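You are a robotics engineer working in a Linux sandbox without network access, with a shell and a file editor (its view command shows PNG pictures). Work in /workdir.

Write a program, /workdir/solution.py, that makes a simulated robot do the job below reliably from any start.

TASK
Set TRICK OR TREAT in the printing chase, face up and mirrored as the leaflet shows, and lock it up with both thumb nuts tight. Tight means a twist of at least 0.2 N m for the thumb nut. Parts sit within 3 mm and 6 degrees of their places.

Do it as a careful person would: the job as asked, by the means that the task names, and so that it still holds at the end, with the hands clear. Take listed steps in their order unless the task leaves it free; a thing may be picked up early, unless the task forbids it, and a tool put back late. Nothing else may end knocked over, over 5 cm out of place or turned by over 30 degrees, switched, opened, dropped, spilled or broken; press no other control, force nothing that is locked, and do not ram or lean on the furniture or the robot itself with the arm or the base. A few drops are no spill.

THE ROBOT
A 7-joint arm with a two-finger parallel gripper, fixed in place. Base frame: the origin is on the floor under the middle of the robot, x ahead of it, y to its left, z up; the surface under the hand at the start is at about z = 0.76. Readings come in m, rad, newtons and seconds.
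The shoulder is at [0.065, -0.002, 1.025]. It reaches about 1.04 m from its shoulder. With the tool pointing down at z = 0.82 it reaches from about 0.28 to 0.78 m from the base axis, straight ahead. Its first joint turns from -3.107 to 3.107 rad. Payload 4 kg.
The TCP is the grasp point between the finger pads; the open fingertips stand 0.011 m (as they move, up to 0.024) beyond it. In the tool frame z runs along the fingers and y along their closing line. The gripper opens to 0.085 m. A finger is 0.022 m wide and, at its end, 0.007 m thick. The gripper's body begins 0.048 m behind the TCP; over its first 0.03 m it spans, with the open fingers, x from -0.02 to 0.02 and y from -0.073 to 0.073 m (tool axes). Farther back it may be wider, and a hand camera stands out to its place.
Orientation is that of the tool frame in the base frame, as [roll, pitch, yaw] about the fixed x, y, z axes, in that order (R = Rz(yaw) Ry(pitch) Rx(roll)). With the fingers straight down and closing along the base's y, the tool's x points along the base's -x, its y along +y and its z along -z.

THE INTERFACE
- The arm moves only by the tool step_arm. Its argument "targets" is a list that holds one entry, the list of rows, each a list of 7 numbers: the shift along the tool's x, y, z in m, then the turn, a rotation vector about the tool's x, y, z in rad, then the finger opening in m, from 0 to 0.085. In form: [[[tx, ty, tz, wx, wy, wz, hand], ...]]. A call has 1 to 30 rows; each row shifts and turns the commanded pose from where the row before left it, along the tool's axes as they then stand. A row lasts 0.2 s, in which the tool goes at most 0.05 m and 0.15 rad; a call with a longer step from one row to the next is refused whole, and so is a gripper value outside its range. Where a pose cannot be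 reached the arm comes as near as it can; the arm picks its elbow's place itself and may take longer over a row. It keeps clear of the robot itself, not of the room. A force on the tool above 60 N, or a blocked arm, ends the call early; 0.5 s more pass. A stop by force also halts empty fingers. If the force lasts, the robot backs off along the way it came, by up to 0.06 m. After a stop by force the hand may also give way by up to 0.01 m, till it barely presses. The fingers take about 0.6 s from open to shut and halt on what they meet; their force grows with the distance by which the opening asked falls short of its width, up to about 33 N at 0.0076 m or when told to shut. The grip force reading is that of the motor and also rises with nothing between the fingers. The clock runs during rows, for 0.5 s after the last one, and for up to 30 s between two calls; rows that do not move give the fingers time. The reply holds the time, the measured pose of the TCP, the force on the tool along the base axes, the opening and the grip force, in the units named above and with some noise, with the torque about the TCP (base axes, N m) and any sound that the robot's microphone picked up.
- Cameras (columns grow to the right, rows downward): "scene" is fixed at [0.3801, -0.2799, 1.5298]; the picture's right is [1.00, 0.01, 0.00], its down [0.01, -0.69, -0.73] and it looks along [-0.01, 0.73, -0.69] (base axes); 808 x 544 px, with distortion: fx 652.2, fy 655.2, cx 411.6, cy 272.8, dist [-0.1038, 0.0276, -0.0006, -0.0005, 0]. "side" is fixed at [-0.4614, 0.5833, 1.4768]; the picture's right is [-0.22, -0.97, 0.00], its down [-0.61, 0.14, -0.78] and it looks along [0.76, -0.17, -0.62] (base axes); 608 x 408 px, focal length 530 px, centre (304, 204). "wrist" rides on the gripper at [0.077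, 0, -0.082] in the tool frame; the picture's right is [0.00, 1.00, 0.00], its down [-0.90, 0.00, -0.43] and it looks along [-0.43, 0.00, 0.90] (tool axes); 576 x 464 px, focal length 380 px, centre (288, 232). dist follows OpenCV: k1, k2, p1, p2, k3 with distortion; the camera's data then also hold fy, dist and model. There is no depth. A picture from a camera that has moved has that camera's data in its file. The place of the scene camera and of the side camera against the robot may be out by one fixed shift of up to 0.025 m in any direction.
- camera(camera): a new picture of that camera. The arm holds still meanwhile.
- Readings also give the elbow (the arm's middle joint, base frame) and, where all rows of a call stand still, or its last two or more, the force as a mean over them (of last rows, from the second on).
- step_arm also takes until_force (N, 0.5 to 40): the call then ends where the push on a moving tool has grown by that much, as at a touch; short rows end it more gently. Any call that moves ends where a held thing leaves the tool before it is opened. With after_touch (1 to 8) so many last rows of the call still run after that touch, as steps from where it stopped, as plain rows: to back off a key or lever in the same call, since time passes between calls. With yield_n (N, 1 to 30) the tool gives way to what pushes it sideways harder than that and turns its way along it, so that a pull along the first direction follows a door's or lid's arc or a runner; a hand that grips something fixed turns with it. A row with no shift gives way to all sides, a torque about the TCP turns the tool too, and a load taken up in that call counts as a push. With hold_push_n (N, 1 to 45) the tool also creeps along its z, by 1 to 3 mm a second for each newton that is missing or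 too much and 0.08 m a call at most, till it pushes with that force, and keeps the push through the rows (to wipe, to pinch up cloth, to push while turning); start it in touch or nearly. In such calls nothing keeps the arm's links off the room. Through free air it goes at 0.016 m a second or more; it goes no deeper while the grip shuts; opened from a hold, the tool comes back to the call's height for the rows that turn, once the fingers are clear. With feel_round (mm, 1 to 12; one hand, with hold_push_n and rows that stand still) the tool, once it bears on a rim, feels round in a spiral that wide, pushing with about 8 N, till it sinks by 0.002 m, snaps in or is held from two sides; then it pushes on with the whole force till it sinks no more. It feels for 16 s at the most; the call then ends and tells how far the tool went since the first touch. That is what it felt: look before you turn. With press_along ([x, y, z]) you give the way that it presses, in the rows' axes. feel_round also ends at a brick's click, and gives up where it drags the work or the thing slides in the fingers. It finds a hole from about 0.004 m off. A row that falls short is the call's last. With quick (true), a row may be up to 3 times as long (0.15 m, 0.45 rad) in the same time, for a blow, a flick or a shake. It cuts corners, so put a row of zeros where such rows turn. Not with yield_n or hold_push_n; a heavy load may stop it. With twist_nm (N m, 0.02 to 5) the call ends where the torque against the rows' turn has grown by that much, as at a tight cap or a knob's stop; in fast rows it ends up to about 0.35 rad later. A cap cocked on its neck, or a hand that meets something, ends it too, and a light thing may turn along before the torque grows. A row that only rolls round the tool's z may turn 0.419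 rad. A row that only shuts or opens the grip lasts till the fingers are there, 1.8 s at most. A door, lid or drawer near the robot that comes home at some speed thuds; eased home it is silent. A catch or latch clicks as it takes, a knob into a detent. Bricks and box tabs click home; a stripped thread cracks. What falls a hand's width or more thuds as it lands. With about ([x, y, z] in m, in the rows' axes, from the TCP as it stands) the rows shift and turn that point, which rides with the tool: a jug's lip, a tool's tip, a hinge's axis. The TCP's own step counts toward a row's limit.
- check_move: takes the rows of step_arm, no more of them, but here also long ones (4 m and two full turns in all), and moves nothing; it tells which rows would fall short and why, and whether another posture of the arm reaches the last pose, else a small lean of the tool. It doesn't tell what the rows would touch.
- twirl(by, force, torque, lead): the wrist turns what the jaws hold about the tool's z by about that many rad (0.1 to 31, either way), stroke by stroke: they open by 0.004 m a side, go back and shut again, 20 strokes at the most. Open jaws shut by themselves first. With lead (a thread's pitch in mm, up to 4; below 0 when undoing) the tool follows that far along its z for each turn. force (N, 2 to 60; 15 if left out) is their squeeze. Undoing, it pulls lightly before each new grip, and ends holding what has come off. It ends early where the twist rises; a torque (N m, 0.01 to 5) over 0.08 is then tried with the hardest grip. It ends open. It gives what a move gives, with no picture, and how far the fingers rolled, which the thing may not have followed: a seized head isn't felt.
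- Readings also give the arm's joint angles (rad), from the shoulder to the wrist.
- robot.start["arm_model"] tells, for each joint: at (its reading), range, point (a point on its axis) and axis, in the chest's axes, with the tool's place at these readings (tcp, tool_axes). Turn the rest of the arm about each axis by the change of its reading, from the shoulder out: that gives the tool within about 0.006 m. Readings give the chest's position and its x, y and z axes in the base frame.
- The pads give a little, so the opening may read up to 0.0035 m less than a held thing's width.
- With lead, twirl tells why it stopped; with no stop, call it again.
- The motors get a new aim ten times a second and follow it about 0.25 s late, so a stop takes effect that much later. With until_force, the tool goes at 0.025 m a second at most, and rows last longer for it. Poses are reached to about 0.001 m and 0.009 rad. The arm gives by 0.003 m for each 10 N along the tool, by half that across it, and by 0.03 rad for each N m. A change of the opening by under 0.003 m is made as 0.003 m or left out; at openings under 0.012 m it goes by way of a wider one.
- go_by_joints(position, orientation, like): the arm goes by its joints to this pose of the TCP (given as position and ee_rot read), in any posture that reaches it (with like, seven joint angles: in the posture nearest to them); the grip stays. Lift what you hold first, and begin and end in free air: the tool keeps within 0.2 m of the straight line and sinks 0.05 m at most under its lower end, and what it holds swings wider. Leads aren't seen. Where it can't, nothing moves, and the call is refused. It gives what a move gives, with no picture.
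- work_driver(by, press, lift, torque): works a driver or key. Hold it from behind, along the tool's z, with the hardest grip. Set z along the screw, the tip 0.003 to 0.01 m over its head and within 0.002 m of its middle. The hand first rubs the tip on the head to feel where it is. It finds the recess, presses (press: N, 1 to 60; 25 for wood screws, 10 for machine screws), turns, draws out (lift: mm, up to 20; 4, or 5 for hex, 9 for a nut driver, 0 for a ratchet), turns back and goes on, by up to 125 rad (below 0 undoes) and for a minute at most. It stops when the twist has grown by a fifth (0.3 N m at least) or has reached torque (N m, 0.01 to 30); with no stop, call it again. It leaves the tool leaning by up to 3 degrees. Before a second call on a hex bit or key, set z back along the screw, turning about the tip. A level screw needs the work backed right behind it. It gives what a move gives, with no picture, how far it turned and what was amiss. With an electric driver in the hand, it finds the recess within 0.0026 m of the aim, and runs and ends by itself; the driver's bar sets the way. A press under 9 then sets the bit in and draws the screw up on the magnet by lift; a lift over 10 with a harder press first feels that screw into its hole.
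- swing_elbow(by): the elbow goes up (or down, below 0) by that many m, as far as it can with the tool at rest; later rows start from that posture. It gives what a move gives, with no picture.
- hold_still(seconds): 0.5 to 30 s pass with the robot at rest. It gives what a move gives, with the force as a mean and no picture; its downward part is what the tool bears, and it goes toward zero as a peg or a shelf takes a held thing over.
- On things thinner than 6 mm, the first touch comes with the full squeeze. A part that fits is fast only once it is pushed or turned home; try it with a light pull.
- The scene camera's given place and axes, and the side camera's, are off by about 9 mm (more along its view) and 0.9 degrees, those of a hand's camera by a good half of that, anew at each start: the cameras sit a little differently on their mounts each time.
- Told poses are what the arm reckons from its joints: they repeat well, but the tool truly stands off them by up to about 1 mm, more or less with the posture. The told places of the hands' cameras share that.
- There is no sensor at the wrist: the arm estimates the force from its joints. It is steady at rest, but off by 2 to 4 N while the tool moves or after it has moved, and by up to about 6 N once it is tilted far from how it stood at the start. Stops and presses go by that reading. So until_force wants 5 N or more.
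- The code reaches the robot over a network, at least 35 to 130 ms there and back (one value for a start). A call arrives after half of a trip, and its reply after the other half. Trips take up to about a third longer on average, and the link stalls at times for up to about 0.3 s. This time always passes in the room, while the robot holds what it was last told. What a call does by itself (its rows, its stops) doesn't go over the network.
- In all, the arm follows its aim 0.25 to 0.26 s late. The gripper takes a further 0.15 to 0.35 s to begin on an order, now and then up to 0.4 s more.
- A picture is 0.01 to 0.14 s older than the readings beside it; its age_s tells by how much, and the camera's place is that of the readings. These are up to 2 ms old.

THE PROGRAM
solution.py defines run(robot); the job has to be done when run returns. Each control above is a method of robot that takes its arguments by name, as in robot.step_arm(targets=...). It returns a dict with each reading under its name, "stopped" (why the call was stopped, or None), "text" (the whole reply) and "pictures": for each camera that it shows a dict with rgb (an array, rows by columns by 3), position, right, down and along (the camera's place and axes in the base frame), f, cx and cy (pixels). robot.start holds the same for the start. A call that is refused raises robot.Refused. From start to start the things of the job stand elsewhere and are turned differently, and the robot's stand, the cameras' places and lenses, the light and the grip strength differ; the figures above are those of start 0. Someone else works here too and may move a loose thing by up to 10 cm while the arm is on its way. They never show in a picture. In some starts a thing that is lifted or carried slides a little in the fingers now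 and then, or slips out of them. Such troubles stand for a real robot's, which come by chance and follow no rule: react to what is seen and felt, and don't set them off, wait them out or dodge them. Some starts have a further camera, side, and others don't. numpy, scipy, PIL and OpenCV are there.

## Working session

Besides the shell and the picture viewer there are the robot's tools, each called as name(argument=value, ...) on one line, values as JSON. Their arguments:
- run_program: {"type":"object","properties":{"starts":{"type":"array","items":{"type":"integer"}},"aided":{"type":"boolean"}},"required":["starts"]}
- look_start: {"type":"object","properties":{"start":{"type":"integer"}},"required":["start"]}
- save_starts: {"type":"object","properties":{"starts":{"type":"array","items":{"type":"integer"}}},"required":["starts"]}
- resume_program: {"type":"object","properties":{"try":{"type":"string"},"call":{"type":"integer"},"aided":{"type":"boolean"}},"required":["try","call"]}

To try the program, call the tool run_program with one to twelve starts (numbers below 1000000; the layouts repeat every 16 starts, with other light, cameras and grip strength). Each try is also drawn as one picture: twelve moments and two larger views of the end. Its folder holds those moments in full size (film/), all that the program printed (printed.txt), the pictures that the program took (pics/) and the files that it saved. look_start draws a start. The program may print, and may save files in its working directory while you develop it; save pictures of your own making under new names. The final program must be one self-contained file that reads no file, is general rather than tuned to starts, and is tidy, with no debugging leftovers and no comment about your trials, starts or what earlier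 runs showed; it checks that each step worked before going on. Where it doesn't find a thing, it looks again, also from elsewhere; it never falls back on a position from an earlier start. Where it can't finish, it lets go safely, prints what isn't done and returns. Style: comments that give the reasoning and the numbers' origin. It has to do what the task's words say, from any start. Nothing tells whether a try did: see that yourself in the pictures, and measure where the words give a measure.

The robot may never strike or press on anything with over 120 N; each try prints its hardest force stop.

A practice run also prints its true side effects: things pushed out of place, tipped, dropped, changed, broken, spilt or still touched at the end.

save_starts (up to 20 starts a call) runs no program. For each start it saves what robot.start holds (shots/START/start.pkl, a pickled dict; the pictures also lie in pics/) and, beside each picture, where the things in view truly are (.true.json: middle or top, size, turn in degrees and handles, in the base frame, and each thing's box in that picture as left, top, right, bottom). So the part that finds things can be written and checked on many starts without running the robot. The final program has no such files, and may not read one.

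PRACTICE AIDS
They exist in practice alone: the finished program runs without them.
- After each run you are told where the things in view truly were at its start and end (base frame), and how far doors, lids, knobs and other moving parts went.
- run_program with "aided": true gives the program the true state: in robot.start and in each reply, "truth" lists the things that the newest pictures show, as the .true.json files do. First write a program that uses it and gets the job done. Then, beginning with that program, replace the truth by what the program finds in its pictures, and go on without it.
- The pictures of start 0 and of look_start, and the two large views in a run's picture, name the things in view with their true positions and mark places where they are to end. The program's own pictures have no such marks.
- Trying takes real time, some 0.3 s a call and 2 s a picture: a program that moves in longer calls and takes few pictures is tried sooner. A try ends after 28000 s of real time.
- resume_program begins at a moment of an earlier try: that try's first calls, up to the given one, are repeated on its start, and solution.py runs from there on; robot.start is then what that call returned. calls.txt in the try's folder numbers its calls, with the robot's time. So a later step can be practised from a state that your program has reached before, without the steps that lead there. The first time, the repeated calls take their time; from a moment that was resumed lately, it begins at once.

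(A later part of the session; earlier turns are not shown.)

```bash
cd /workdir; python3 dev/t_scene.py; python3 - <<'E'
import pickle,json
for s in (0,16,6,22,9,25,1001):
    d=pickle.load(open(f'shots/{s}/start.pkl','rb')); t=json.load(open(f'shots/{s}/pics/000_scene.true.json'))['things']
    print(s,d['position'],t[0]['centre'],t[5]['centre'],t[5]['yaw'],d['pictures']['scene']['position'],d['pictures']['wrist']['f'],d['pictures']['wrist']['rgb'].shape)
E
```

```text
0 ['scene', 'wrist', 'side'] [0.37 0.45] [([0.34, 0.44], 0.52), ([0.324, -0.012], 0.48), ([0.632, 0.108], 0.38)]
1 ['scene', 'wrist', 'side'] [0.39 0.51] [([0.324, -0.02], 0.52), ([0.42, 0.192], 0.43), ([0.392, 0.504], 0.4)]
2 ['scene', 'wrist', 'side'] [0.34 0.48] [([0.388, 0.408], 0.54), ([0.308, 0.032], 0.43), ([0.516, 0.004], 0.36)]
3 ['scene', 'wrist', 'side'] [0.35 0.39] [([0.356, 0.388], 0.53), ([-0.36, 0.164], 0.47), ([-0.296, 0.064], 0.45)]
4 ['scene', 'wrist', 'side'] [0.56 0.22] [([0.62, -0.308], 0.48), ([0.056, -0.296], 0.45), ([0.544, 0.168], 0.39)]
5 ['scene', 'wrist', 'side'] [0.6  0.01] [([0.256, 0.348], 0.53), ([0.58, -0.032], 0.48), ([0.172, -0.7], 0.47)]
6 ['scene', 'wrist', 'side'] [0.31 0.51] [([-0.172, 0.344], 0.48), ([0.336, 0.5], 0.46), ([0.596, 0.14], 0.42)]
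7 ['scene', 'wrist', 'side'] [0.51 0.23] [([0.392, -0.448], 0.53), ([0.556, 0.172], 0.5), ([0.048, 0.3], 0.47)]
8 ['scene', 'wrist', 'side'] [0.6  0.11] [([0.564, 0.168], 0.44), ([0.224, -0.2], 0.42), ([-0.06, 0.68], 0.38)]
9 ['scene', 'wrist', 'side'] [0.37 0.47] [([0.364, 0.484], 0.46), ([-0.264, 0.184], 0.46), ([-0.156, 0.552], 0.45)]
10 ['scene', 'wrist', 'side'] [0.33 0.48] [([0.316, 0.516], 0.53), ([-0.352, 0.048], 0.48), ([0.292, -0.112], 0.43)]
11 ['scene', 'wrist', 'side'] [0.57 0.17] [([0.56, 0.152], 0.5), ([0.2, 0.524], 0.42), ([0.612, -0.308], 0.39)]
12 ['scene', 'wrist', 'side'] [0.54 0.2 ] [([-0.312, -0.172], 0.54), ([0.548, 0.196], 0.51), ([-0.272, 0.408], 0.49)]
13 ['scene', 'wrist', 'side'] [0.38 0.49] [([0.696, 0.156], 0.59), ([0.364, 0.448], 0.51), ([-0.304, 0.092], 0.48)]
14 ['scene', 'wrist', 'side'] [0.41 0.5 ] [([0.348, 0.52], 0.54), ([-0.108, 0.636], 0.48), ([-0.252, 0.18], 0.45)]
15 ['scene', 'wrist', 'side'] [0.45 0.44] [([0.416, 0.416], 0.51), ([-0.16, 0.392], 0.39), ([-0.1, 0.528], 0.38)]
16 ['scene', 'wrist', 'side'] [0.37 0.45] [([0.344, 0.468], 0.53), ([0.636, 0.128], 0.48), ([-0.212, 0.364], 0.45)]
19 ['scene', 'wrist', 'side'] [0.35 0.39] [([0.368, 0.356], 0.53), ([-0.14, 0.356], 0.48), ([-0.192, 0.86], 0.43)]
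22 ['scene', 'wrist', 'side'] [0.31 0.51] [([0.304, 0.496], 0.52), ([0.568, 0.136], 0.43), ([0.324, 0.004], 0.43)]
23 ['scene', 'wrist', 'side'] [0.51 0.23] [([0.672, -0.36], 0.49), ([0.564, 0.18], 0.48), ([0.012, -0.316], 0.45)]
25 ['scene', 'wrist', 'side'] [0.37 0.47] [([0.36, -0.388], 0.53), ([-0.128, 0.524], 0.5), ([0.692, 0.14], 0.47)]
36 ['scene', 'wrist', 'side'] [0.56 0.22] [([-0.064, -0.34], 0.51), ([0.568, 0.188], 0.5), ([0.552, -0.352], 0.49)]
42 ['scene', 'wrist', 'side'] [0.33 0.48] [([0.3, 0.472], 0.54), ([-0.564, 0.112], 0.53), ([-0.456, -0.016], 0.53)]
46 ['scene', 'wrist', 'side'] [0.41 0.5 ] [([0.38, 0.504], 0.56), ([0.336, -0.372], 0.44), ([0.656, 0.12], 0.42)]
1001 ['scene', 'wrist', 'side'] [0.37 0.47] [([-0.296, 0.06], 0.53), ([0.344, 0.464], 0.51), ([-0.04, -0.3], 0.5)]
20002 ['scene', 'wrist', 'side'] [0.34 0.48] [([0.356, 0.42], 0.53), ([0.372, -0.128], 0.44), ([0.46, -0.084], 0.43)]
300013 ['scene', 'wrist', 'side'] [0.38 0.49] [([0.672, 0.164], 0.6), ([0.344, 0.46], 0.55), ([-0.116, 0.528], 0.48)]
0 [0.2266, 0.3998, 1.0885] [0.571, 0.183, 0.773] [0.51, 0.377, 0.778] 65.0 [ 0.3801 -0.2799  1.5298] 380.0 (464, 576, 3)
16 [0.1858, 0.4326, 1.0687] [0.571, 0.182, 0.773] [0.51, 0.377, 0.778] 65.0 [-0.4837  0.6288  1.4269] 380.0 (464, 576, 3)
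6 [0.0846, 0.3663, 1.0868] [0.498, 0.201, 0.773] [0.476, 0.252, 0.778] -46.0 [-0.5039  0.4595  1.411 ] 380.0 (464, 576, 3)
22 [0.1117, 0.3594, 1.0944] [0.498, 0.201, 0.773] [0.476, 0.252, 0.778] -46.0 [ 0.4033 -0.2522  1.4543] 380.0 (464, 576, 3)
9 [0.4234, 0.1806, 1.0662] [0.655, 0.248, 0.773] [0.477, 0.319, 0.778] 94.0 [-0.3717  0.6727  1.4491] 380.0 (464, 576, 3)
25 [0.5256, 0.1374, 1.0884] [0.655, 0.248, 0.773] [0.477, 0.319, 0.778] 94.0 [-0.2483  0.4676  1.6303] 380.0 (464, 576, 3)
1001 [0.4248, 0.1107, 1.1139] [0.655, 0.248, 0.773] [0.477, 0.319, 0.778] 94.0 [-0.2862  0.7674  1.5001] 380.0 (464, 576, 3)
```

```bash
cd /workdir && ls -la . src dev runs shots && cat src/a_head.py && cat dev/base1.py
```

```text
.:
total 40
drwxr-xr-x  9 agent agent 4096 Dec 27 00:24 .
drwxr-xr-x 22 root  root  4096 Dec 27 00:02 ..
drwxr-xr-x  2 agent agent 4096 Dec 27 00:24 dev
drwxr-xr-x  2 agent agent 4096 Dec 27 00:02 pics
drwxr-xr-x  6 agent agent 4096 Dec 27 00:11 runs
drwxr-xr-x 29 agent agent 4096 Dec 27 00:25 shots
-rw-r--r--  1 agent agent 3450 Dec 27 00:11 solution.py
drwxr-xr-x  2 agent agent 4096 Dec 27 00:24 src
drwxr-xr-x  3 agent agent 4096 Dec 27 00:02 start0
drwxr-xr-x  2 agent agent 4096 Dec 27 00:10 view

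dev:
total 9756
drwxr-xr-x 2 agent agent    4096 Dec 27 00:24 .
drwxr-xr-x 9 agent agent    4096 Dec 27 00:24 ..
-rw-r--r-- 1 agent agent    1966 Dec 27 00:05 base0.py
-rw-r--r-- 1 agent agent    2145 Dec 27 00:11 base1.py
-rw-r--r-- 1 agent agent     368 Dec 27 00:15 chase_fit.npy
-rw-r--r-- 1 agent agent     368 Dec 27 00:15 chase_fit11.npy
-rw-r--r-- 1 agent agent     368 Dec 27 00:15 chase_fit14.npy
-rw-r--r-- 1 agent agent     368 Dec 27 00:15 chase_fitb11.npy
-rw-r--r-- 1 agent agent     368 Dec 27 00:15 chase_fitb14.npy
-rw-r--r-- 1 agent agent     615 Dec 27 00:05 geo.py
-rw-r--r-- 1 agent agent 9895194 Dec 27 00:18 glyphs.pkl
-rw-r--r-- 1 agent agent    2730 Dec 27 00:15 m_chase.py
-rw-r--r-- 1 agent agent    2915 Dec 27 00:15 m_chase2.py
-rw-r--r-- 1 agent agent    1841 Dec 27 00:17 m_fing.py
-rw-r--r-- 1 agent agent    2611 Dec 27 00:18 m_glyph.py
-rw-r--r-- 1 agent agent     705 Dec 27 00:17 m_glyph0.py
-rw-r--r-- 1 agent agent    3881 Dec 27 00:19 m_glyph2.py
-rw-r--r-- 1 agent agent    3172 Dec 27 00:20 m_parts.py
-rw-r--r-- 1 agent agent    1169 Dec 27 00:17 m_told.py
-rw-r--r-- 1 agent agent    3526 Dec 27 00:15 meas.py
-rw-r--r-- 1 agent agent     555 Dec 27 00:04 mont.py
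-rw-r--r-- 1 agent agent    6766 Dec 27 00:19 polys.pkl
-rw-r--r-- 1 agent agent    1590 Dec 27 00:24 t_scene.py

runs:
total 24
drwxr-xr-x 6 agent agent 4096 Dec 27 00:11 .
drwxr-xr-x 9 agent agent 4096 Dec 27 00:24 ..
drwxr-xr-x 3 agent agent 4096 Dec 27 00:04 002_start1
drwxr-xr-x 4 agent agent 4096 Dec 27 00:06 003_start0
drwxr-xr-x 4 agent agent 4096 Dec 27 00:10 004_start0
drwxr-xr-x 4 agent agent 4096 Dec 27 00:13 005_start0

shots:
total 116
drwxr-xr-x 29 agent agent 4096 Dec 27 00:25 .
drwxr-xr-x  9 agent agent 4096 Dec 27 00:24 ..
drwxr-xr-x  3 agent agent 4096 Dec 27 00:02 0
drwxr-xr-x  3 agent agent 4096 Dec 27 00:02 1
drwxr-xr-x  3 agent agent 4096 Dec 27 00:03 10
drwxr-xr-x  3 agent agent 4096 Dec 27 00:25 1001
drwxr-xr-x  3 agent agent 4096 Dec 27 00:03 11
drwxr-xr-x  3 agent agent 4096 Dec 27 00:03 12
drwxr-xr-x  3 agent agent 4096 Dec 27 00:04 13
drwxr-xr-x  3 agent agent 4096 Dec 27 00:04 14
drwxr-xr-x  3 agent agent 4096 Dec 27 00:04 15
drwxr-xr-x  3 agent agent 4096 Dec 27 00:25 16
drwxr-xr-x  3 agent agent 4096 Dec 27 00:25 19
drwxr-xr-x  3 agent agent 4096 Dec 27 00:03 2
drwxr-xr-x  3 agent agent 4096 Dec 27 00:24 20002
drwxr-xr-x  3 agent agent 4096 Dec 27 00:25 22
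drwxr-xr-x  3 agent agent 4096 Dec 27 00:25 23
drwxr-xr-x  3 agent agent 4096 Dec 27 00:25 25
drwxr-xr-x  3 agent agent 4096 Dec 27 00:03 3
drwxr-xr-x  3 agent agent 4096 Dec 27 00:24 300013
drwxr-xr-x  3 agent agent 4096 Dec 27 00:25 36
drwxr-xr-x  3 agent agent 4096 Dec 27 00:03 4
drwxr-xr-x  3 agent agent 4096 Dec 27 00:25 42
drwxr-xr-x  3 agent agent 4096 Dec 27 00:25 46
drwxr-xr-x  3 agent agent 4096 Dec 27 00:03 5
drwxr-xr-x  3 agent agent 4096 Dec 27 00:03 6
drwxr-xr-x  3 agent agent 4096 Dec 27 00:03 7
drwxr-xr-x  3 agent agent 4096 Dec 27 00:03 8
drwxr-xr-x  3 agent agent 4096 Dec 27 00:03 9

src:
total 12
drwxr-xr-x 2 agent agent 4096 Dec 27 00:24 .
drwxr-xr-x 9 agent agent 4096 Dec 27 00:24 ..
-rw-r--r-- 1 agent agent 2909 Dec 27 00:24 a_head.py
"""Set TRICK OR TREAT in the chase and lock it up.

The leaflet's order is followed: spacing bars, three rows of type, lock bar, thumb nuts.

How it works
  * The wrist camera is calibrated on the fingers, then surveys the bench. Stereo gives a cloud
    of obstacles, and the parts are found by fitting their known shapes to the pictures.
  * A part that can't go straight to its place (tipped over, far out, hemmed in) is first
    carried to a clear spot on the board, and turned upright there.
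  * Above its place, the held part and the chase are measured in one picture, so that errors of
    the camera and the arm cancel, and so does any sliding in the fingers.
  * Each placing is checked in a new picture, and the whole forme before it is locked.

Lengths are in metres and angles in radians. A pose is a 4 x 4 matrix in the base frame. Sizes of
the parts and of the hand were measured in close wrist and scene pictures.
"""
import itertools

import cv2
import numpy as np
from scipy import ndimage, sparse
from scipy.spatial import cKDTree
from scipy.spatial.transform import Rotation

MM = 1e-3
DEG = np.pi / 180
X, Y, Z = np.eye(3)


# ---------------------------------------------------------------------------------- geometry

def pose(rotation=None, position=None):
    out = np.eye(4)
    if rotation is not None:
        out[:3, :3] = rotation
    if position is not None:
        out[:3, 3] = position
    return out


def turn(vector):
    """Rotation matrix (or matrices) of a rotation vector."""
    return Rotation.from_rotvec(vector).as_matrix()


def turn_between(a, b):
    """Rotation vector, in the base's axes, that takes pose a's orientation to b's."""
    return Rotation.from_matrix(b[:3, :3] @ a[:3, :3].T).as_rotvec()


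def inverse(t):
    return pose(t[:3, :3].T, -t[:3, :3].T @ t[:3, 3])


def apply(t, points):
    return np.asarray(points) @ t[:3, :3].T + t[:3, 3]


def shifted(t, by):
    return pose(t[:3, :3], t[:3, 3] + by)


def nudged(t, step):
    """Pose t shifted by step[:3] and turned about its own origin by step[3:]."""
    return pose(turn(step[3:]) @ t[:3, :3], t[:3, 3] + step[:3])


def unit(v):
    v = np.asarray(v, float)
    return v / (np.linalg.norm(v, axis=-1, keepdims=True) + 1e-12)


def norm(v):
    return np.linalg.norm(v, axis=-1)


def angle(a, b):
    return np.arccos(np.clip(np.sum(unit(a) * unit(b), axis=-1), -1, 1))


def swing_onto(a, b):
    """The smallest rotation that takes direction a to direction b."""
    axis = np.cross(a, b)
    if norm(axis) < 1e-9:
        axis = np.cross(a, X if abs(a[0]) < 0.9 else Y)
    return turn(unit(axis) * angle(a, b))


def grid(*axes):
    return np.stack(np.meshgrid(*axes, indexing="ij"), -1).reshape(-1, len(axes))


def span(low, high, step):
    """Evenly spaced values from low to high, about a step apart."""
    return np.linspace(low, high, int(round((high - low) / step)) + 1)


import numpy as np, cv2, pickle, time
from scipy.spatial.transform import Rotation as Rot
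def Rof(r): return Rot.from_euler('xyz',r['ee_rot']).as_matrix()
CAMP=np.array([0.077,0,-0.082]); CAMR=np.array([[0,1,0],[-0.9028,0,-0.4301],[-0.4301,0,0.9028]]).T
def down(yaw):
    c,s=np.cos(yaw),np.sin(yaw)
    return np.array([[c,s,0],[s,-c,0],[0,0,-1.]])
def tool(yaw,pitch=0): return down(np.radians(yaw))@Rot.from_euler('y',pitch,degrees=True).as_matrix()
class A:
    def __init__(s,robot):
        s.r=robot; s.last=robot.start; s.g=0.085; s.log=[]; s.sync()
    def sync(s): s.pc,s.Rc=s.p,s.R
    @property
    def p(s): return np.array(s.last['position'])
    @property
    def R(s): return Rof(s.last)
    def rows(s,p,R,g,v=0.03,w=0.12):
        p0,R0=s.pc,s.Rc
        rv=Rot.from_matrix(R0.T@R).as_rotvec()
        n=int(max(1,np.ceil(np.linalg.norm(p-p0)/v),np.ceil(np.linalg.norm(rv)/w)))
        out=[];Rk=R0
        for k in range(n):
            out.append([*(Rk.T@(p-p0)/n),*(rv/n),g]); Rk=Rk@Rot.from_rotvec(rv/n).as_matrix()
        return [[float(x) for x in r] for r in out]
    def go(s,p=None,R=None,g=None,v=0.03,w=0.12,still=1,quiet=False,**kw):
        p=s.pc if p is None else np.array(p,float); R=s.Rc if R is None else R
        if g is not None: s.g=g
        rows=s.rows(p,R,s.g,v,w)+[[0,0,0,0,0,0,s.g]]*still
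        for i in range(0,len(rows),30):
            s.last=s.r.step_arm(targets=[rows[i:i+30]],**kw)
            if s.last['stopped']: break
        s.pc,s.Rc=p,R
        e=np.linalg.norm(s.p-p)
        if not quiet or e>0.002: print('go',np.round(p,4),'err',np.round((s.p-p)*1e3,1),np.round(np.degrees(Rot.from_matrix(s.R@R.T).as_rotvec()),2),'t',s.last['time'],'F',s.last['ft_force'],'g',s.last['grip_width'],s.last['grip_force'],s.last['stopped'])
        if s.last['stopped'] or e>0.003: s.sync()
        return s.last
    def pic(s,name='wrist',tag=None):
        r=s.r.camera(camera=name); r['reading']=s.last; r['tag']=tag; s.log.append(r); return r
    def look(s,tgt,R,dist,tag=None,dv=0.):
        s.go(np.array(tgt)-R@CAMR@np.array([0,dv,1])*dist-R@CAMP,R,quiet=True)
        return s.pic(tag=tag)
```

```bash
cd /workdir && cat dev/meas.py && cat dev/geo.py && cat dev/t_scene.py && cat solution.py | tail -80
```

```text
"""offline measuring tools"""
import numpy as np, cv2, pickle
from scipy.spatial.transform import Rotation as Rot
from scipy.optimize import least_squares
from scipy.ndimage import map_coordinates
def rv(w): return Rot.from_rotvec(w).as_matrix()
class V:
    def __init__(s,c):
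        s.rgb=c['rgb']; s.p0=np.array(c['position']); s.R0=Rot.from_matrix(np.array([c['right'],c['down'],c['along']]).T).as_matrix()
        s.f=c['f']; s.c=np.array([c['cx'],c['cy']],float)
        s.im=cv2.GaussianBlur(np.sqrt(s.rgb.astype(np.float32)+4)*16,(0,0),0.6)
        s.set(np.zeros(9))
    def set(s,h):
        s.p=s.p0+s.R0@h[:3]; s.R=s.R0@rv(h[3:6]); s.ff=s.f+h[6]; s.cc=s.c+h[7:9]
    def proj(s,P):
        Q=(P-s.p)@s.R
        return Q[...,:2]/Q[...,2:]*s.ff+s.cc
    def samp(s,uv):
        m=uv.astype(np.float32); sh=m.shape[:-1]; m=m.reshape(sh[0],-1,2)
        return cv2.remap(s.im,m[...,0],m[...,1],cv2.INTER_CUBIC,borderMode=cv2.BORDER_REPLICATE).reshape(*sh,3)
    def edges(s,P,T,K):
        uv=s.proj(P); t=s.proj(P+T*1e-4)-uv; t/=np.linalg.norm(t,axis=1)[:,None]+1e-12; n=np.c_[-t[:,1],t[:,0]]
        o=np.arange(-K-1,K+1.01,0.5)
        pr=s.samp(uv[:,None,None]+o[None,:,None,None]*n[:,None,None]+np.arange(-2,3)[None,None,:,None]*t[:,None,None]).mean(2)
        g=np.linalg.norm(pr[:,2:]-pr[:,:-2],axis=2); o=o[1:-1]
        pk=(g[:,1:-1]>=g[:,2:])&(g[:,1:-1]>g[:,:-2])
        k=np.argmax(pk*np.minimum(g[:,1:-1],25)*np.exp(-0.5*(o[1:-1]/(0.7*K))**2),1)+1; i=np.arange(len(k))
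        a,b,c=g[i,k-1],g[i,k],g[i,k+1]; d=o[k]+0.5*np.clip(0.5*(a-c)/(a-2*b+c-1e-9),-1,1)
        ok=(b>4)&pk[i,k-1]&(uv[:,0]>4)&(uv[:,0]<571)&(uv[:,1]>4)&(uv[:,1]<459)
        ok&=~((uv[:,1]>280)&((uv[:,0]<145)|(uv[:,0]>400)))
        return uv+d[:,None]*n,n,ok
def hidden(P,eye,boxes,eps=3e-4):
    out=np.zeros(len(P),bool); d=eye-P
    for lo,hi in boxes:
        with np.errstate(all='ignore'):
            a=(np.array(lo)+eps-P)/d; b=(np.array(hi)-eps-P)/d
        out|=np.maximum(np.minimum(a,b).max(1),0)<np.maximum(a,b).min(1)
    return out
def seg(a,b,n):
    a,b=np.array(a,float),np.array(b,float); s=(np.arange(n)+.5)/n*0.9+0.05
    return a+s[:,None]*(b-a),np.tile((b-a)/np.linalg.norm(b-a),(n,1))
def circ(c,r,n):
    t=np.arange(n)*2*np.pi/n
    return np.array(c)+r*np.c_[np.cos(t),np.sin(t),0*t],np.c_[-np.sin(t),np.cos(t),0*t]
def cylsil(c,r,z0,z1,eye,n):
    d=eye[:2]-np.array(c); a=np.arctan2(d[1],d[0]); b=np.arccos(min(1,r/np.linalg.norm(d)))
    return [seg([c[0]+r*np.cos(a+s*b),c[1]+r*np.sin(a+s*b),z0],[c[0]+r*np.cos(a+s*b),c[1]+r*np.sin(a+s*b),z1],n) for s in (1,-1)]
def draw(v,P,k=3,box=None,col=(0,255,0)):
    uv=v.proj(P); im=(255*(v.rgb[:,:,::-1]/255.)**0.7).astype(np.uint8)
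    if box is None:
        c=uv.mean(0); h=int(np.abs(uv-c).max()+10); box=(int(c[0]-h),int(c[1]-h),2*h,2*h)
    M=np.array([[k,0,-k*box[0]],[0,k,-k*box[1]]],float)
    im=cv2.warpAffine(im,M,(int(box[2]*k),int(box[3]*k)),flags=cv2.INTER_CUBIC)
    for q in (uv-box[:2])*k:
        if np.abs(q).max()<1e4: cv2.circle(im,(int(q[0]*16),int(q[1]*16)),12,col,-1,cv2.LINE_AA,4)
    return im
def gn(res,x,scale,nprior=0,iters=4,step=None):
    x=x.copy()
    for _ in range(iters):
        r=res(x); J=np.array([(res(x+np.eye(len(x))[i]*1e-6)-r)/1e-6 for i in range(len(x))]).T
        d=np.zeros(len(x))
        for _ in range(8):
            w=1/(1+((r+J@d)/scale)**2)
            if nprior: w[-nprior:]=1
            H=J.T@(J*w[:,None]); d=-np.linalg.solve(H+1e-9*np.eye(len(x)),J.T@(w*r))
        x+=d
    return x,res(x)
import numpy as np, cv2, pickle, json
def ray(c,u,v):
    K=np.array([[c['f'],0,c['cx']],[0,c.get('fy',c['f']),c['cy']],[0,0,1.]])
    d=np.array(c.get('dist',[0]*5),float)
    p=cv2.undistortPoints(np.array([[[u,v]]],float),K,d)[0,0]
    r=p[0]*np.array(c['right'])+p[1]*np.array(c['down'])+np.array(c['along'])
    return r/np.linalg.norm(r)
def onz(c,u,v,z):
    r=ray(c,u,v);p=np.array(c['position']);return p+r*(z-p[2])/r[2]
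def tri(obs):
    A=np.zeros((3,3));b=np.zeros(3)
    for c,u,v in obs:
        r=ray(c,u,v);M=np.eye(3)-np.outer(r,r);A+=M;b+=M@np.array(c['position'])
    return np.linalg.solve(A,b)
exec(open('src/a_head.py').read())
import pickle,glob,json
def guesses(pic,z):
    cell=0.004; ax=span(-1,1,cell); P=np.c_[grid(ax,ax),np.full(len(ax)**2,z)]
    Q=(P-pic['position'])@np.array([pic['right'],pic['down'],pic['along']]).T
    u=Q[:,:2]/np.maximum(Q[:,2:],1e-3); r2=(u**2).sum(1,keepdims=True); k=pic.get('dist',np.zeros(5))
    uv=u*(1+k[0]*r2+k[1]*r2**2)*[pic['f'],pic.get('fy',pic['f'])]+[pic['cx'],pic['cy']]
    uv[(r2[:,0]>1)]=-9
    top=cv2.remap(pic['rgb'].astype(np.float32),uv.reshape(len(ax),len(ax),2).astype(np.float32),None,cv2.INTER_LINEAR)
    warm=(top[...,0]-top[...,2]); light=top.mean(2)
    d=norm(grid(*[span(-.108,.108,cell)]*2)).reshape(55,55)
    def mean(im,m): return cv2.filter2D(im,-1,(m/m.sum()).astype(np.float32))
    inner,ring=d<0.06,(d>0.09)&(d<0.108)
    li,lr=mean(light,inner),mean(light,ring)
    spread=np.sqrt(np.maximum(mean(light**2,inner)-li**2,0))
    score=(mean(warm,ring)-2*mean(warm,inner))/(lr+20)-spread/(li+10)
    score+=np.minimum(li/(lr+10),0.45)
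    R=norm(P[:,:2]).reshape(score.shape); score[(R<0.3)|(R>0.9)]=-9
    pk=np.argwhere(score==ndimage.maximum_filter(score,31)); s=score[tuple(pk.T)]; o=np.argsort(-s)[:3]
    return [(ax[pk[i]].round(3).tolist(),round(float(s[i]),2)) for i in o]
for f in sorted(glob.glob('shots/*/start.pkl'),key=lambda f:int(f.split('/')[1])):
    d=pickle.load(open(f,'rb')); t=json.load(open(f.replace('start.pkl','pics/000_scene.true.json')))['things']
    print(f.split('/')[1],list(d['pictures']),np.mean([x['centre'][:2] for x in t],0).round(2),guesses(d['pictures']['scene'],0.78))
import numpy as np, cv2, pickle, time
from scipy.spatial.transform import Rotation as Rot
def Rof(r): return Rot.from_euler('xyz',r['ee_rot']).as_matrix()
CAMP=np.array([0.077,0,-0.082]); CAMR=np.array([[0,1,0],[-0.9028,0,-0.4301],[-0.4301,0,0.9028]]).T
def down(yaw):
    c,s=np.cos(yaw),np.sin(yaw)
    return np.array([[c,s,0],[s,-c,0],[0,0,-1.]])
def tool(yaw,pitch=0): return down(np.radians(yaw))@Rot.from_euler('y',pitch,degrees=True).as_matrix()
class A:
    def __init__(s,robot):
        s.r=robot; s.last=robot.start; s.g=0.085; s.log=[]; s.sync()
    def sync(s): s.pc,s.Rc=s.p,s.R
    @property
    def p(s): return np.array(s.last['position'])
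    @property
    def R(s): return Rof(s.last)
    def rows(s,p,R,g,v=0.03,w=0.12):
        p0,R0=s.pc,s.Rc
        rv=Rot.from_matrix(R0.T@R).as_rotvec()
        n=int(max(1,np.ceil(np.linalg.norm(p-p0)/v),np.ceil(np.linalg.norm(rv)/w)))
        out=[];Rk=R0
        for k in range(n):
            out.append([*(Rk.T@(p-p0)/n),*(rv/n),g]); Rk=Rk@Rot.from_rotvec(rv/n).as_matrix()
        return [[float(x) for x in r] for r in out]
    def go(s,p=None,R=None,g=None,v=0.03,w=0.12,still=1,quiet=False,**kw):
        p=s.pc if p is None else np.array(p,float); R=s.Rc if R is None else R
        if g is not None: s.g=g
        rows=s.rows(p,R,s.g,v,w)+[[0,0,0,0,0,0,s.g]]*still
        for i in range(0,len(rows),30):
            s.last=s.r.step_arm(targets=[rows[i:i+30]],**kw)
            if s.last['stopped']: break
        s.pc,s.Rc=p,R
        e=np.linalg.norm(s.p-p)
        if not quiet or e>0.002: print('go',np.round(p,4),'err',np.round((s.p-p)*1e3,1),np.round(np.degrees(Rot.from_matrix(s.R@R.T).as_rotvec()),2),'t',s.last['time'],'F',s.last['ft_force'],'g',s.last['grip_width'],s.last['grip_force'],s.last['stopped'])
        if s.last['stopped'] or e>0.003: s.sync()
        return s.last
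    def pic(s,name='wrist',tag=None):
        r=s.r.camera(camera=name); r['reading']=s.last; r['tag']=tag; s.log.append(r); return r
    def look(s,tgt,R,dist,tag=None,dv=0.):
        s.go(np.array(tgt)-R@CAMR@np.array([0,dv,1])*dist-R@CAMP,R,quiet=True)
        return s.pic(tag=tag)
def run(robot):
    a=A(robot)
    C=[0.342,0.452,0.775]
    for yaw,pitch,d in [(180,0,.22),(135,0,.19),(135,25,.2),(135,-25,.2),(90,0,.24),(45,0,.2),(45,25,.2),(0,0,.24),(-45,0,.19),(-45,25,.2),(-45,-25,.2),(-90,0,.22)]:
        a.look(C,tool(yaw,pitch),d,'chase',dv=-0.1)
    T=robot.start['truth']
    T=T['things'] if isinstance(T,dict) else T
    items=[(i,t['centre']) for i,t in enumerate(T)]+[('lock',[0.09,0.70,0.775]),('nut',[0.378,0.261,0.78])]
    items.sort(key=lambda x:np.arctan2(x[1][1],x[1][0]))
    for i,c in items:
        r=np.degrees(np.arctan2(c[1],c[0]))
        near=i in (2,10,12)
        far=np.hypot(c[0],c[1])>0.7
        a.go(a.pc+[0,0,0.04],quiet=True)
        d=0.2 if i in (0,1,'lock') else 0.155
        for dy,pitch in ((0,25),(60,10),(-60,10)):
            a.look(np.array(c)+[0,0,0.005],tool(r+dy,pitch+(10 if near or far else 0)),d+(0.02 if near else 0),i,dv=-0.1)
        if i in ('lock','nut'):
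            for dy,pitch in ((80,-35),(-80,-35),(0,70)):
                if pitch==70 and i=='lock': continue
                a.go(a.pc+[0,0,0.06],quiet=True)
                if pitch==70: a.look(np.array(c),tool(r+100,-45),0.17,i,dv=-0.1)
                else: a.look(np.array(c),tool(r+dy,pitch),d+0.01,i,dv=-0.1)
    pickle.dump((a.log,T),open('explore3.pkl','wb'))
```

View /workdir/start0/pics/000_scene.png

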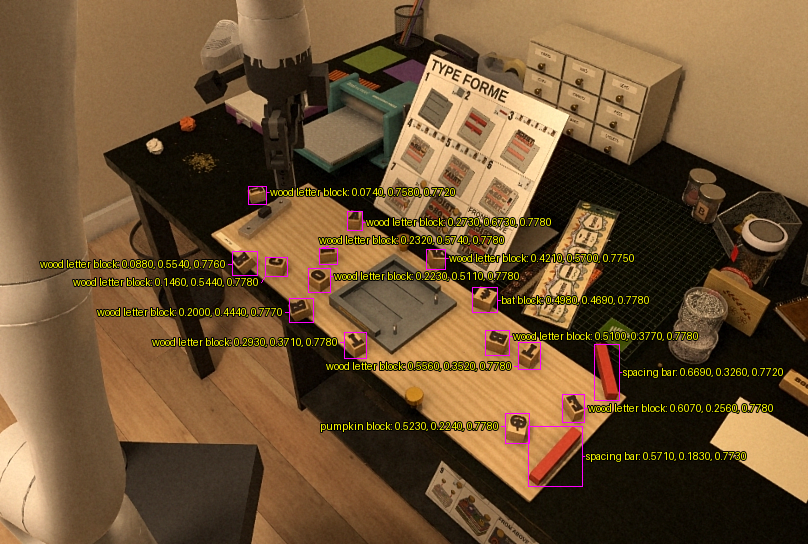

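```bash
cd /workdir && ls runs/003_start0 runs/003_start0/pics | head -60; ls runs/005_start0/pics | wc -l; cat dev/mont.py; python3 -c "
import pickle,numpy as np
d=pickle.load(open('shots/0/start.pkl','rb'))
for k,v in d.items():
    if k!='pictures': print(k,v)
for n,p in d['pictures'].items(): print(n,{k:v for k,v in p.items() if k!='rgb'})
"; cat shots/0/pics/000_scene.true.json | head -c 1500
```

```text
runs/003_start0:
calls.txt
explore1.pkl
film
film.png
pics
printed.txt
solution.py

runs/003_start0/pics:
000_scene.json
000_scene.png
000_side.json
000_side.png
000_wrist.json
000_wrist.png
002_wrist.json
002_wrist.png
004_wrist.json
004_wrist.png
007_wrist.json
007_wrist.png
009_wrist.json
009_wrist.png
011_wrist.json
011_wrist.png
014_wrist.json
014_wrist.png
016_wrist.json
016_wrist.png
018_wrist.json
018_wrist.png
021_wrist.json
021_wrist.png
023_wrist.json
023_wrist.png
025_wrist.json
025_wrist.png
028_wrist.json
028_wrist.png
030_wrist.json
030_wrist.png
032_wrist.json
032_wrist.png
035_wrist.json
035_wrist.png
039_wrist.json
039_wrist.png
041_wrist.json
041_wrist.png
045_wrist.json
045_wrist.png
047_wrist.json
047_wrist.png
051_wrist.json
051_wrist.png
054_wrist.json
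054_wrist.png
148
import pickle,cv2,numpy as np,json
for g in range(4):
    ims=[]
    for s in range(4*g,4*g+4):
        d=pickle.load(open(f'shots/{s}/start.pkl','rb'))
        im=d['pictures']['scene']['rgb'][:,:,::-1].copy()
        im=cv2.resize(im,(808,544))
        cv2.putText(im,str(s),(10,30),0,1,(0,255,0),2)
        ims.append(im)
        print(s,d['position'],d['ee_rot'],{k:(v['rgb'].shape,v['f']) for k,v in d['pictures'].items()}, d['pictures']['scene']['position'])
    cv2.imwrite(f'view/scenes{g}.png',np.vstack([np.hstack(ims[:2]),np.hstack(ims[2:])]))
stopped None
text time: 0.0
position: [0.2266, 0.3998, 1.0885]
ee_rot: [-3.141, 0.0, -3.141]
ft_force: [0.0, 0.0, 0.0]
wrist_torque: [0.0, 0.0, 0.0]
grip_width: 0.0853
grip_force: 0.0
joint angles: [1.138, 0.291, -0.049, 1.375, 0.014, 1.475, 1.957]
elbow: [0.1149, 0.1069, 1.4281]
chest position: [-0.0001, 0.0001, 1.0249]
chest axes: [[1.0, 0.0004, 0.0], [-0.0004, 1.0, 0.0], [0.0, 0.0, 1.0]]
time 0.0
position [0.2266, 0.3998, 1.0885]
ee_rot [-3.141, 0.0, -3.141]
ft_force [0.0, 0.0, 0.0]
wrist_torque [0.0, 0.0, 0.0]
grip_width 0.0853
grip_force 0.0
joint angles [1.138, 0.291, -0.049, 1.375, 0.014, 1.475, 1.957]
elbow [0.1149, 0.1069, 1.4281]
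chest position [-0.0001, 0.0001, 1.0249]
chest axes [[1.0, 0.0004, 0.0], [-0.0004, 1.0, 0.0], [0.0, 0.0, 1.0]]
arm_model {'at': [1.13778, 0.2913, -0.04887, 1.37532, 0.01414, 1.47515, 1.95599], 'range': [[-3.05433, 3.05433], [-2.19911, 2.19911], [-3.05433, 3.05433], [0.03491, 2.53073], [-3.05433, 3.05433], [-2.04204, 2.04204], [-3.05433, 3.05433]], 'point': [[0.06, 0.0, -0.1284], [0.0649, -0.0023, 0.0], [0.096, 0.0499, 0.2015], [0.1155, 0.1072, 0.4031], [0.1875, 0.3019, 0.3833], [0.2269, 0.3997, 0.3732], [0.2267, 0.3998, 0.2058]], 'axis': [[0.0, 0.0, 1.0], [-0.9077, 0.4196, 0.0], [-0.1205, -0.2607, -0.9579], [-0.9263, 0.3766, 0.014], [-0.3737, -0.9226, 0.0954], [-0.9269, 0.3754, -0.0001], [-0.0001, 0.0, 1.0]], 'slides': [False, False, False, False, False, False, False], 'tcp': [0.2268, 0.3998, 0.0637], 'tool_axes': [[-1.0, -0.0003, -0.0001], [-0.0003, 1.0, 0.0], [0.0001, 0.0, -1.0]]}
scene {'position': array([ 0.3801, -0.2799,  1.5298]), 'right': array([0.9999, 0.0101, 0.    ]), 'down': array([ 0.007 , -0.6883, -0.7254]), 'along': array([-0.0073,  0.7253, -0.6883]), 'f': 652.2, 'cx': 411.6, 'cy': 272.8, 'fy': 655.2, 'dist': array([-0.1038,  0.0276, -0.0006, -0.0005,  0.    ]), 'model': 'radial', 'age_s': 0.07}
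wrist {'position': array([0.1495, 0.3996, 1.1696]), 'right': array([-4.0e-04,  1.0e+00,  2.1e-03]), 'down': array([ 9.028e-01, -5.000e-04,  4.301e-01]), 'along': array([ 0.4301,  0.0022, -0.9028]), 'f': 380.0, 'cx': 288.0, 'cy': 232.0, 'age_s': 0.028}
side {'position': array([-0.4614,  0.5833,  1.4768]), 'right': array([-0.2231, -0.9748,  0.    ]), 'down': array([-0.6066,  0.1388, -0.7828]), 'along': array([ 0.7631, -0.1746, -0.6223]), 'f': 529.9, 'cx': 304.0, 'cy': 204.0, 'age_s': 0.087}
{"time_s": 0.0, "things": [{"name": "spacing bar", "centre": [0.571, 0.183, 0.773], "size": [0.099, 0.016, 0.015], "yaw": 46.0, "tilt": 0, "foot_top_z": [0.766, 0.781], "box": [528, 426, 582, 486]}, {"name": "spacing bar", "centre": [0.669, 0.326, 0.772], "size": [0.099, 0.016, 0.015], "yaw": 88.0, "tilt": 4, "foot_top_z": [0.762, 0.783], "box": [594, 344, 619, 400]}, {"name": "wood letter block", "centre": [0.421, 0.57, 0.775], "size": [0.024, 0.03, 0.023], "yaw": -168.0, "tilt": 14, "foot_top_z": [0.76, 0.791], "box": [426, 249, 445, 269]}, {"name": "wood letter block", "centre": [0.146, 0.544, 0.778], "size": [0.019, 0.03, 0.023], "yaw": -103.0, "tilt": 0, "foot_top_z": [0.766, 0.789], "box": [265, 257, 287, 276]}, {"name": "wood letter block", "centre": [0.232, 0.574, 0.778], "size": [0.014, 0.03, 0.023], "yaw": 101.0, "tilt": 0, "foot_top_z": [0.766, 0.789], "box": [319, 248, 337, 264]}, {"name": "wood letter block", "centre": [0.51, 0.377, 0.778], "size": [0.022, 0.03, 0.023], "yaw": 65.0, "tilt": 0, "foot_top_z": [0.766, 0.789], "box": [485, 330, 509, 355]}, {"name": "wood letter block", "centre": [0.293, 0.371, 0.778], "size": [0.02, 0.03, 0.023], "yaw": -144.0, "tilt": 0, "foot_top_z": [0.766, 0.789], "box": [344, 332, 366, 358]}, {"name": "pumpkin block", "centre": [0.523, 0.224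, 0.778], "size": [0.025, 0.03, 0.023], "yaw": 164.0, "tilt": 0, "foot_top_z": [0.766, 0.789], "box": [505, 413, 529, 443]}, {"name": "wood letter block", "centre": [0.088, 0.554, 0.776], "si
```

```bash
cd /workdir && python3 -c "
import pickle,numpy as np,cv2
L,T=pickle.load(open('runs/005_start0/explore3.pkl','rb'))
ims=[L[i]['rgb'][:,:,::-1] for i in (1,7,12,15,30,45,55,62,66)]
cv2.imwrite('view/a.png',np.vstack([np.hstack(ims[i:i+3]) for i in (0,3,6)]))
"
```

```text
Traceback (most recent call last):
  File "<string>", line 4, in <module>
    ims=[L[i]['rgb'][:,:,::-1] for i in (1,7,12,15,30,45,55,62,66)]
         ~~~~^^^^^^^
KeyError: 'rgb'
```

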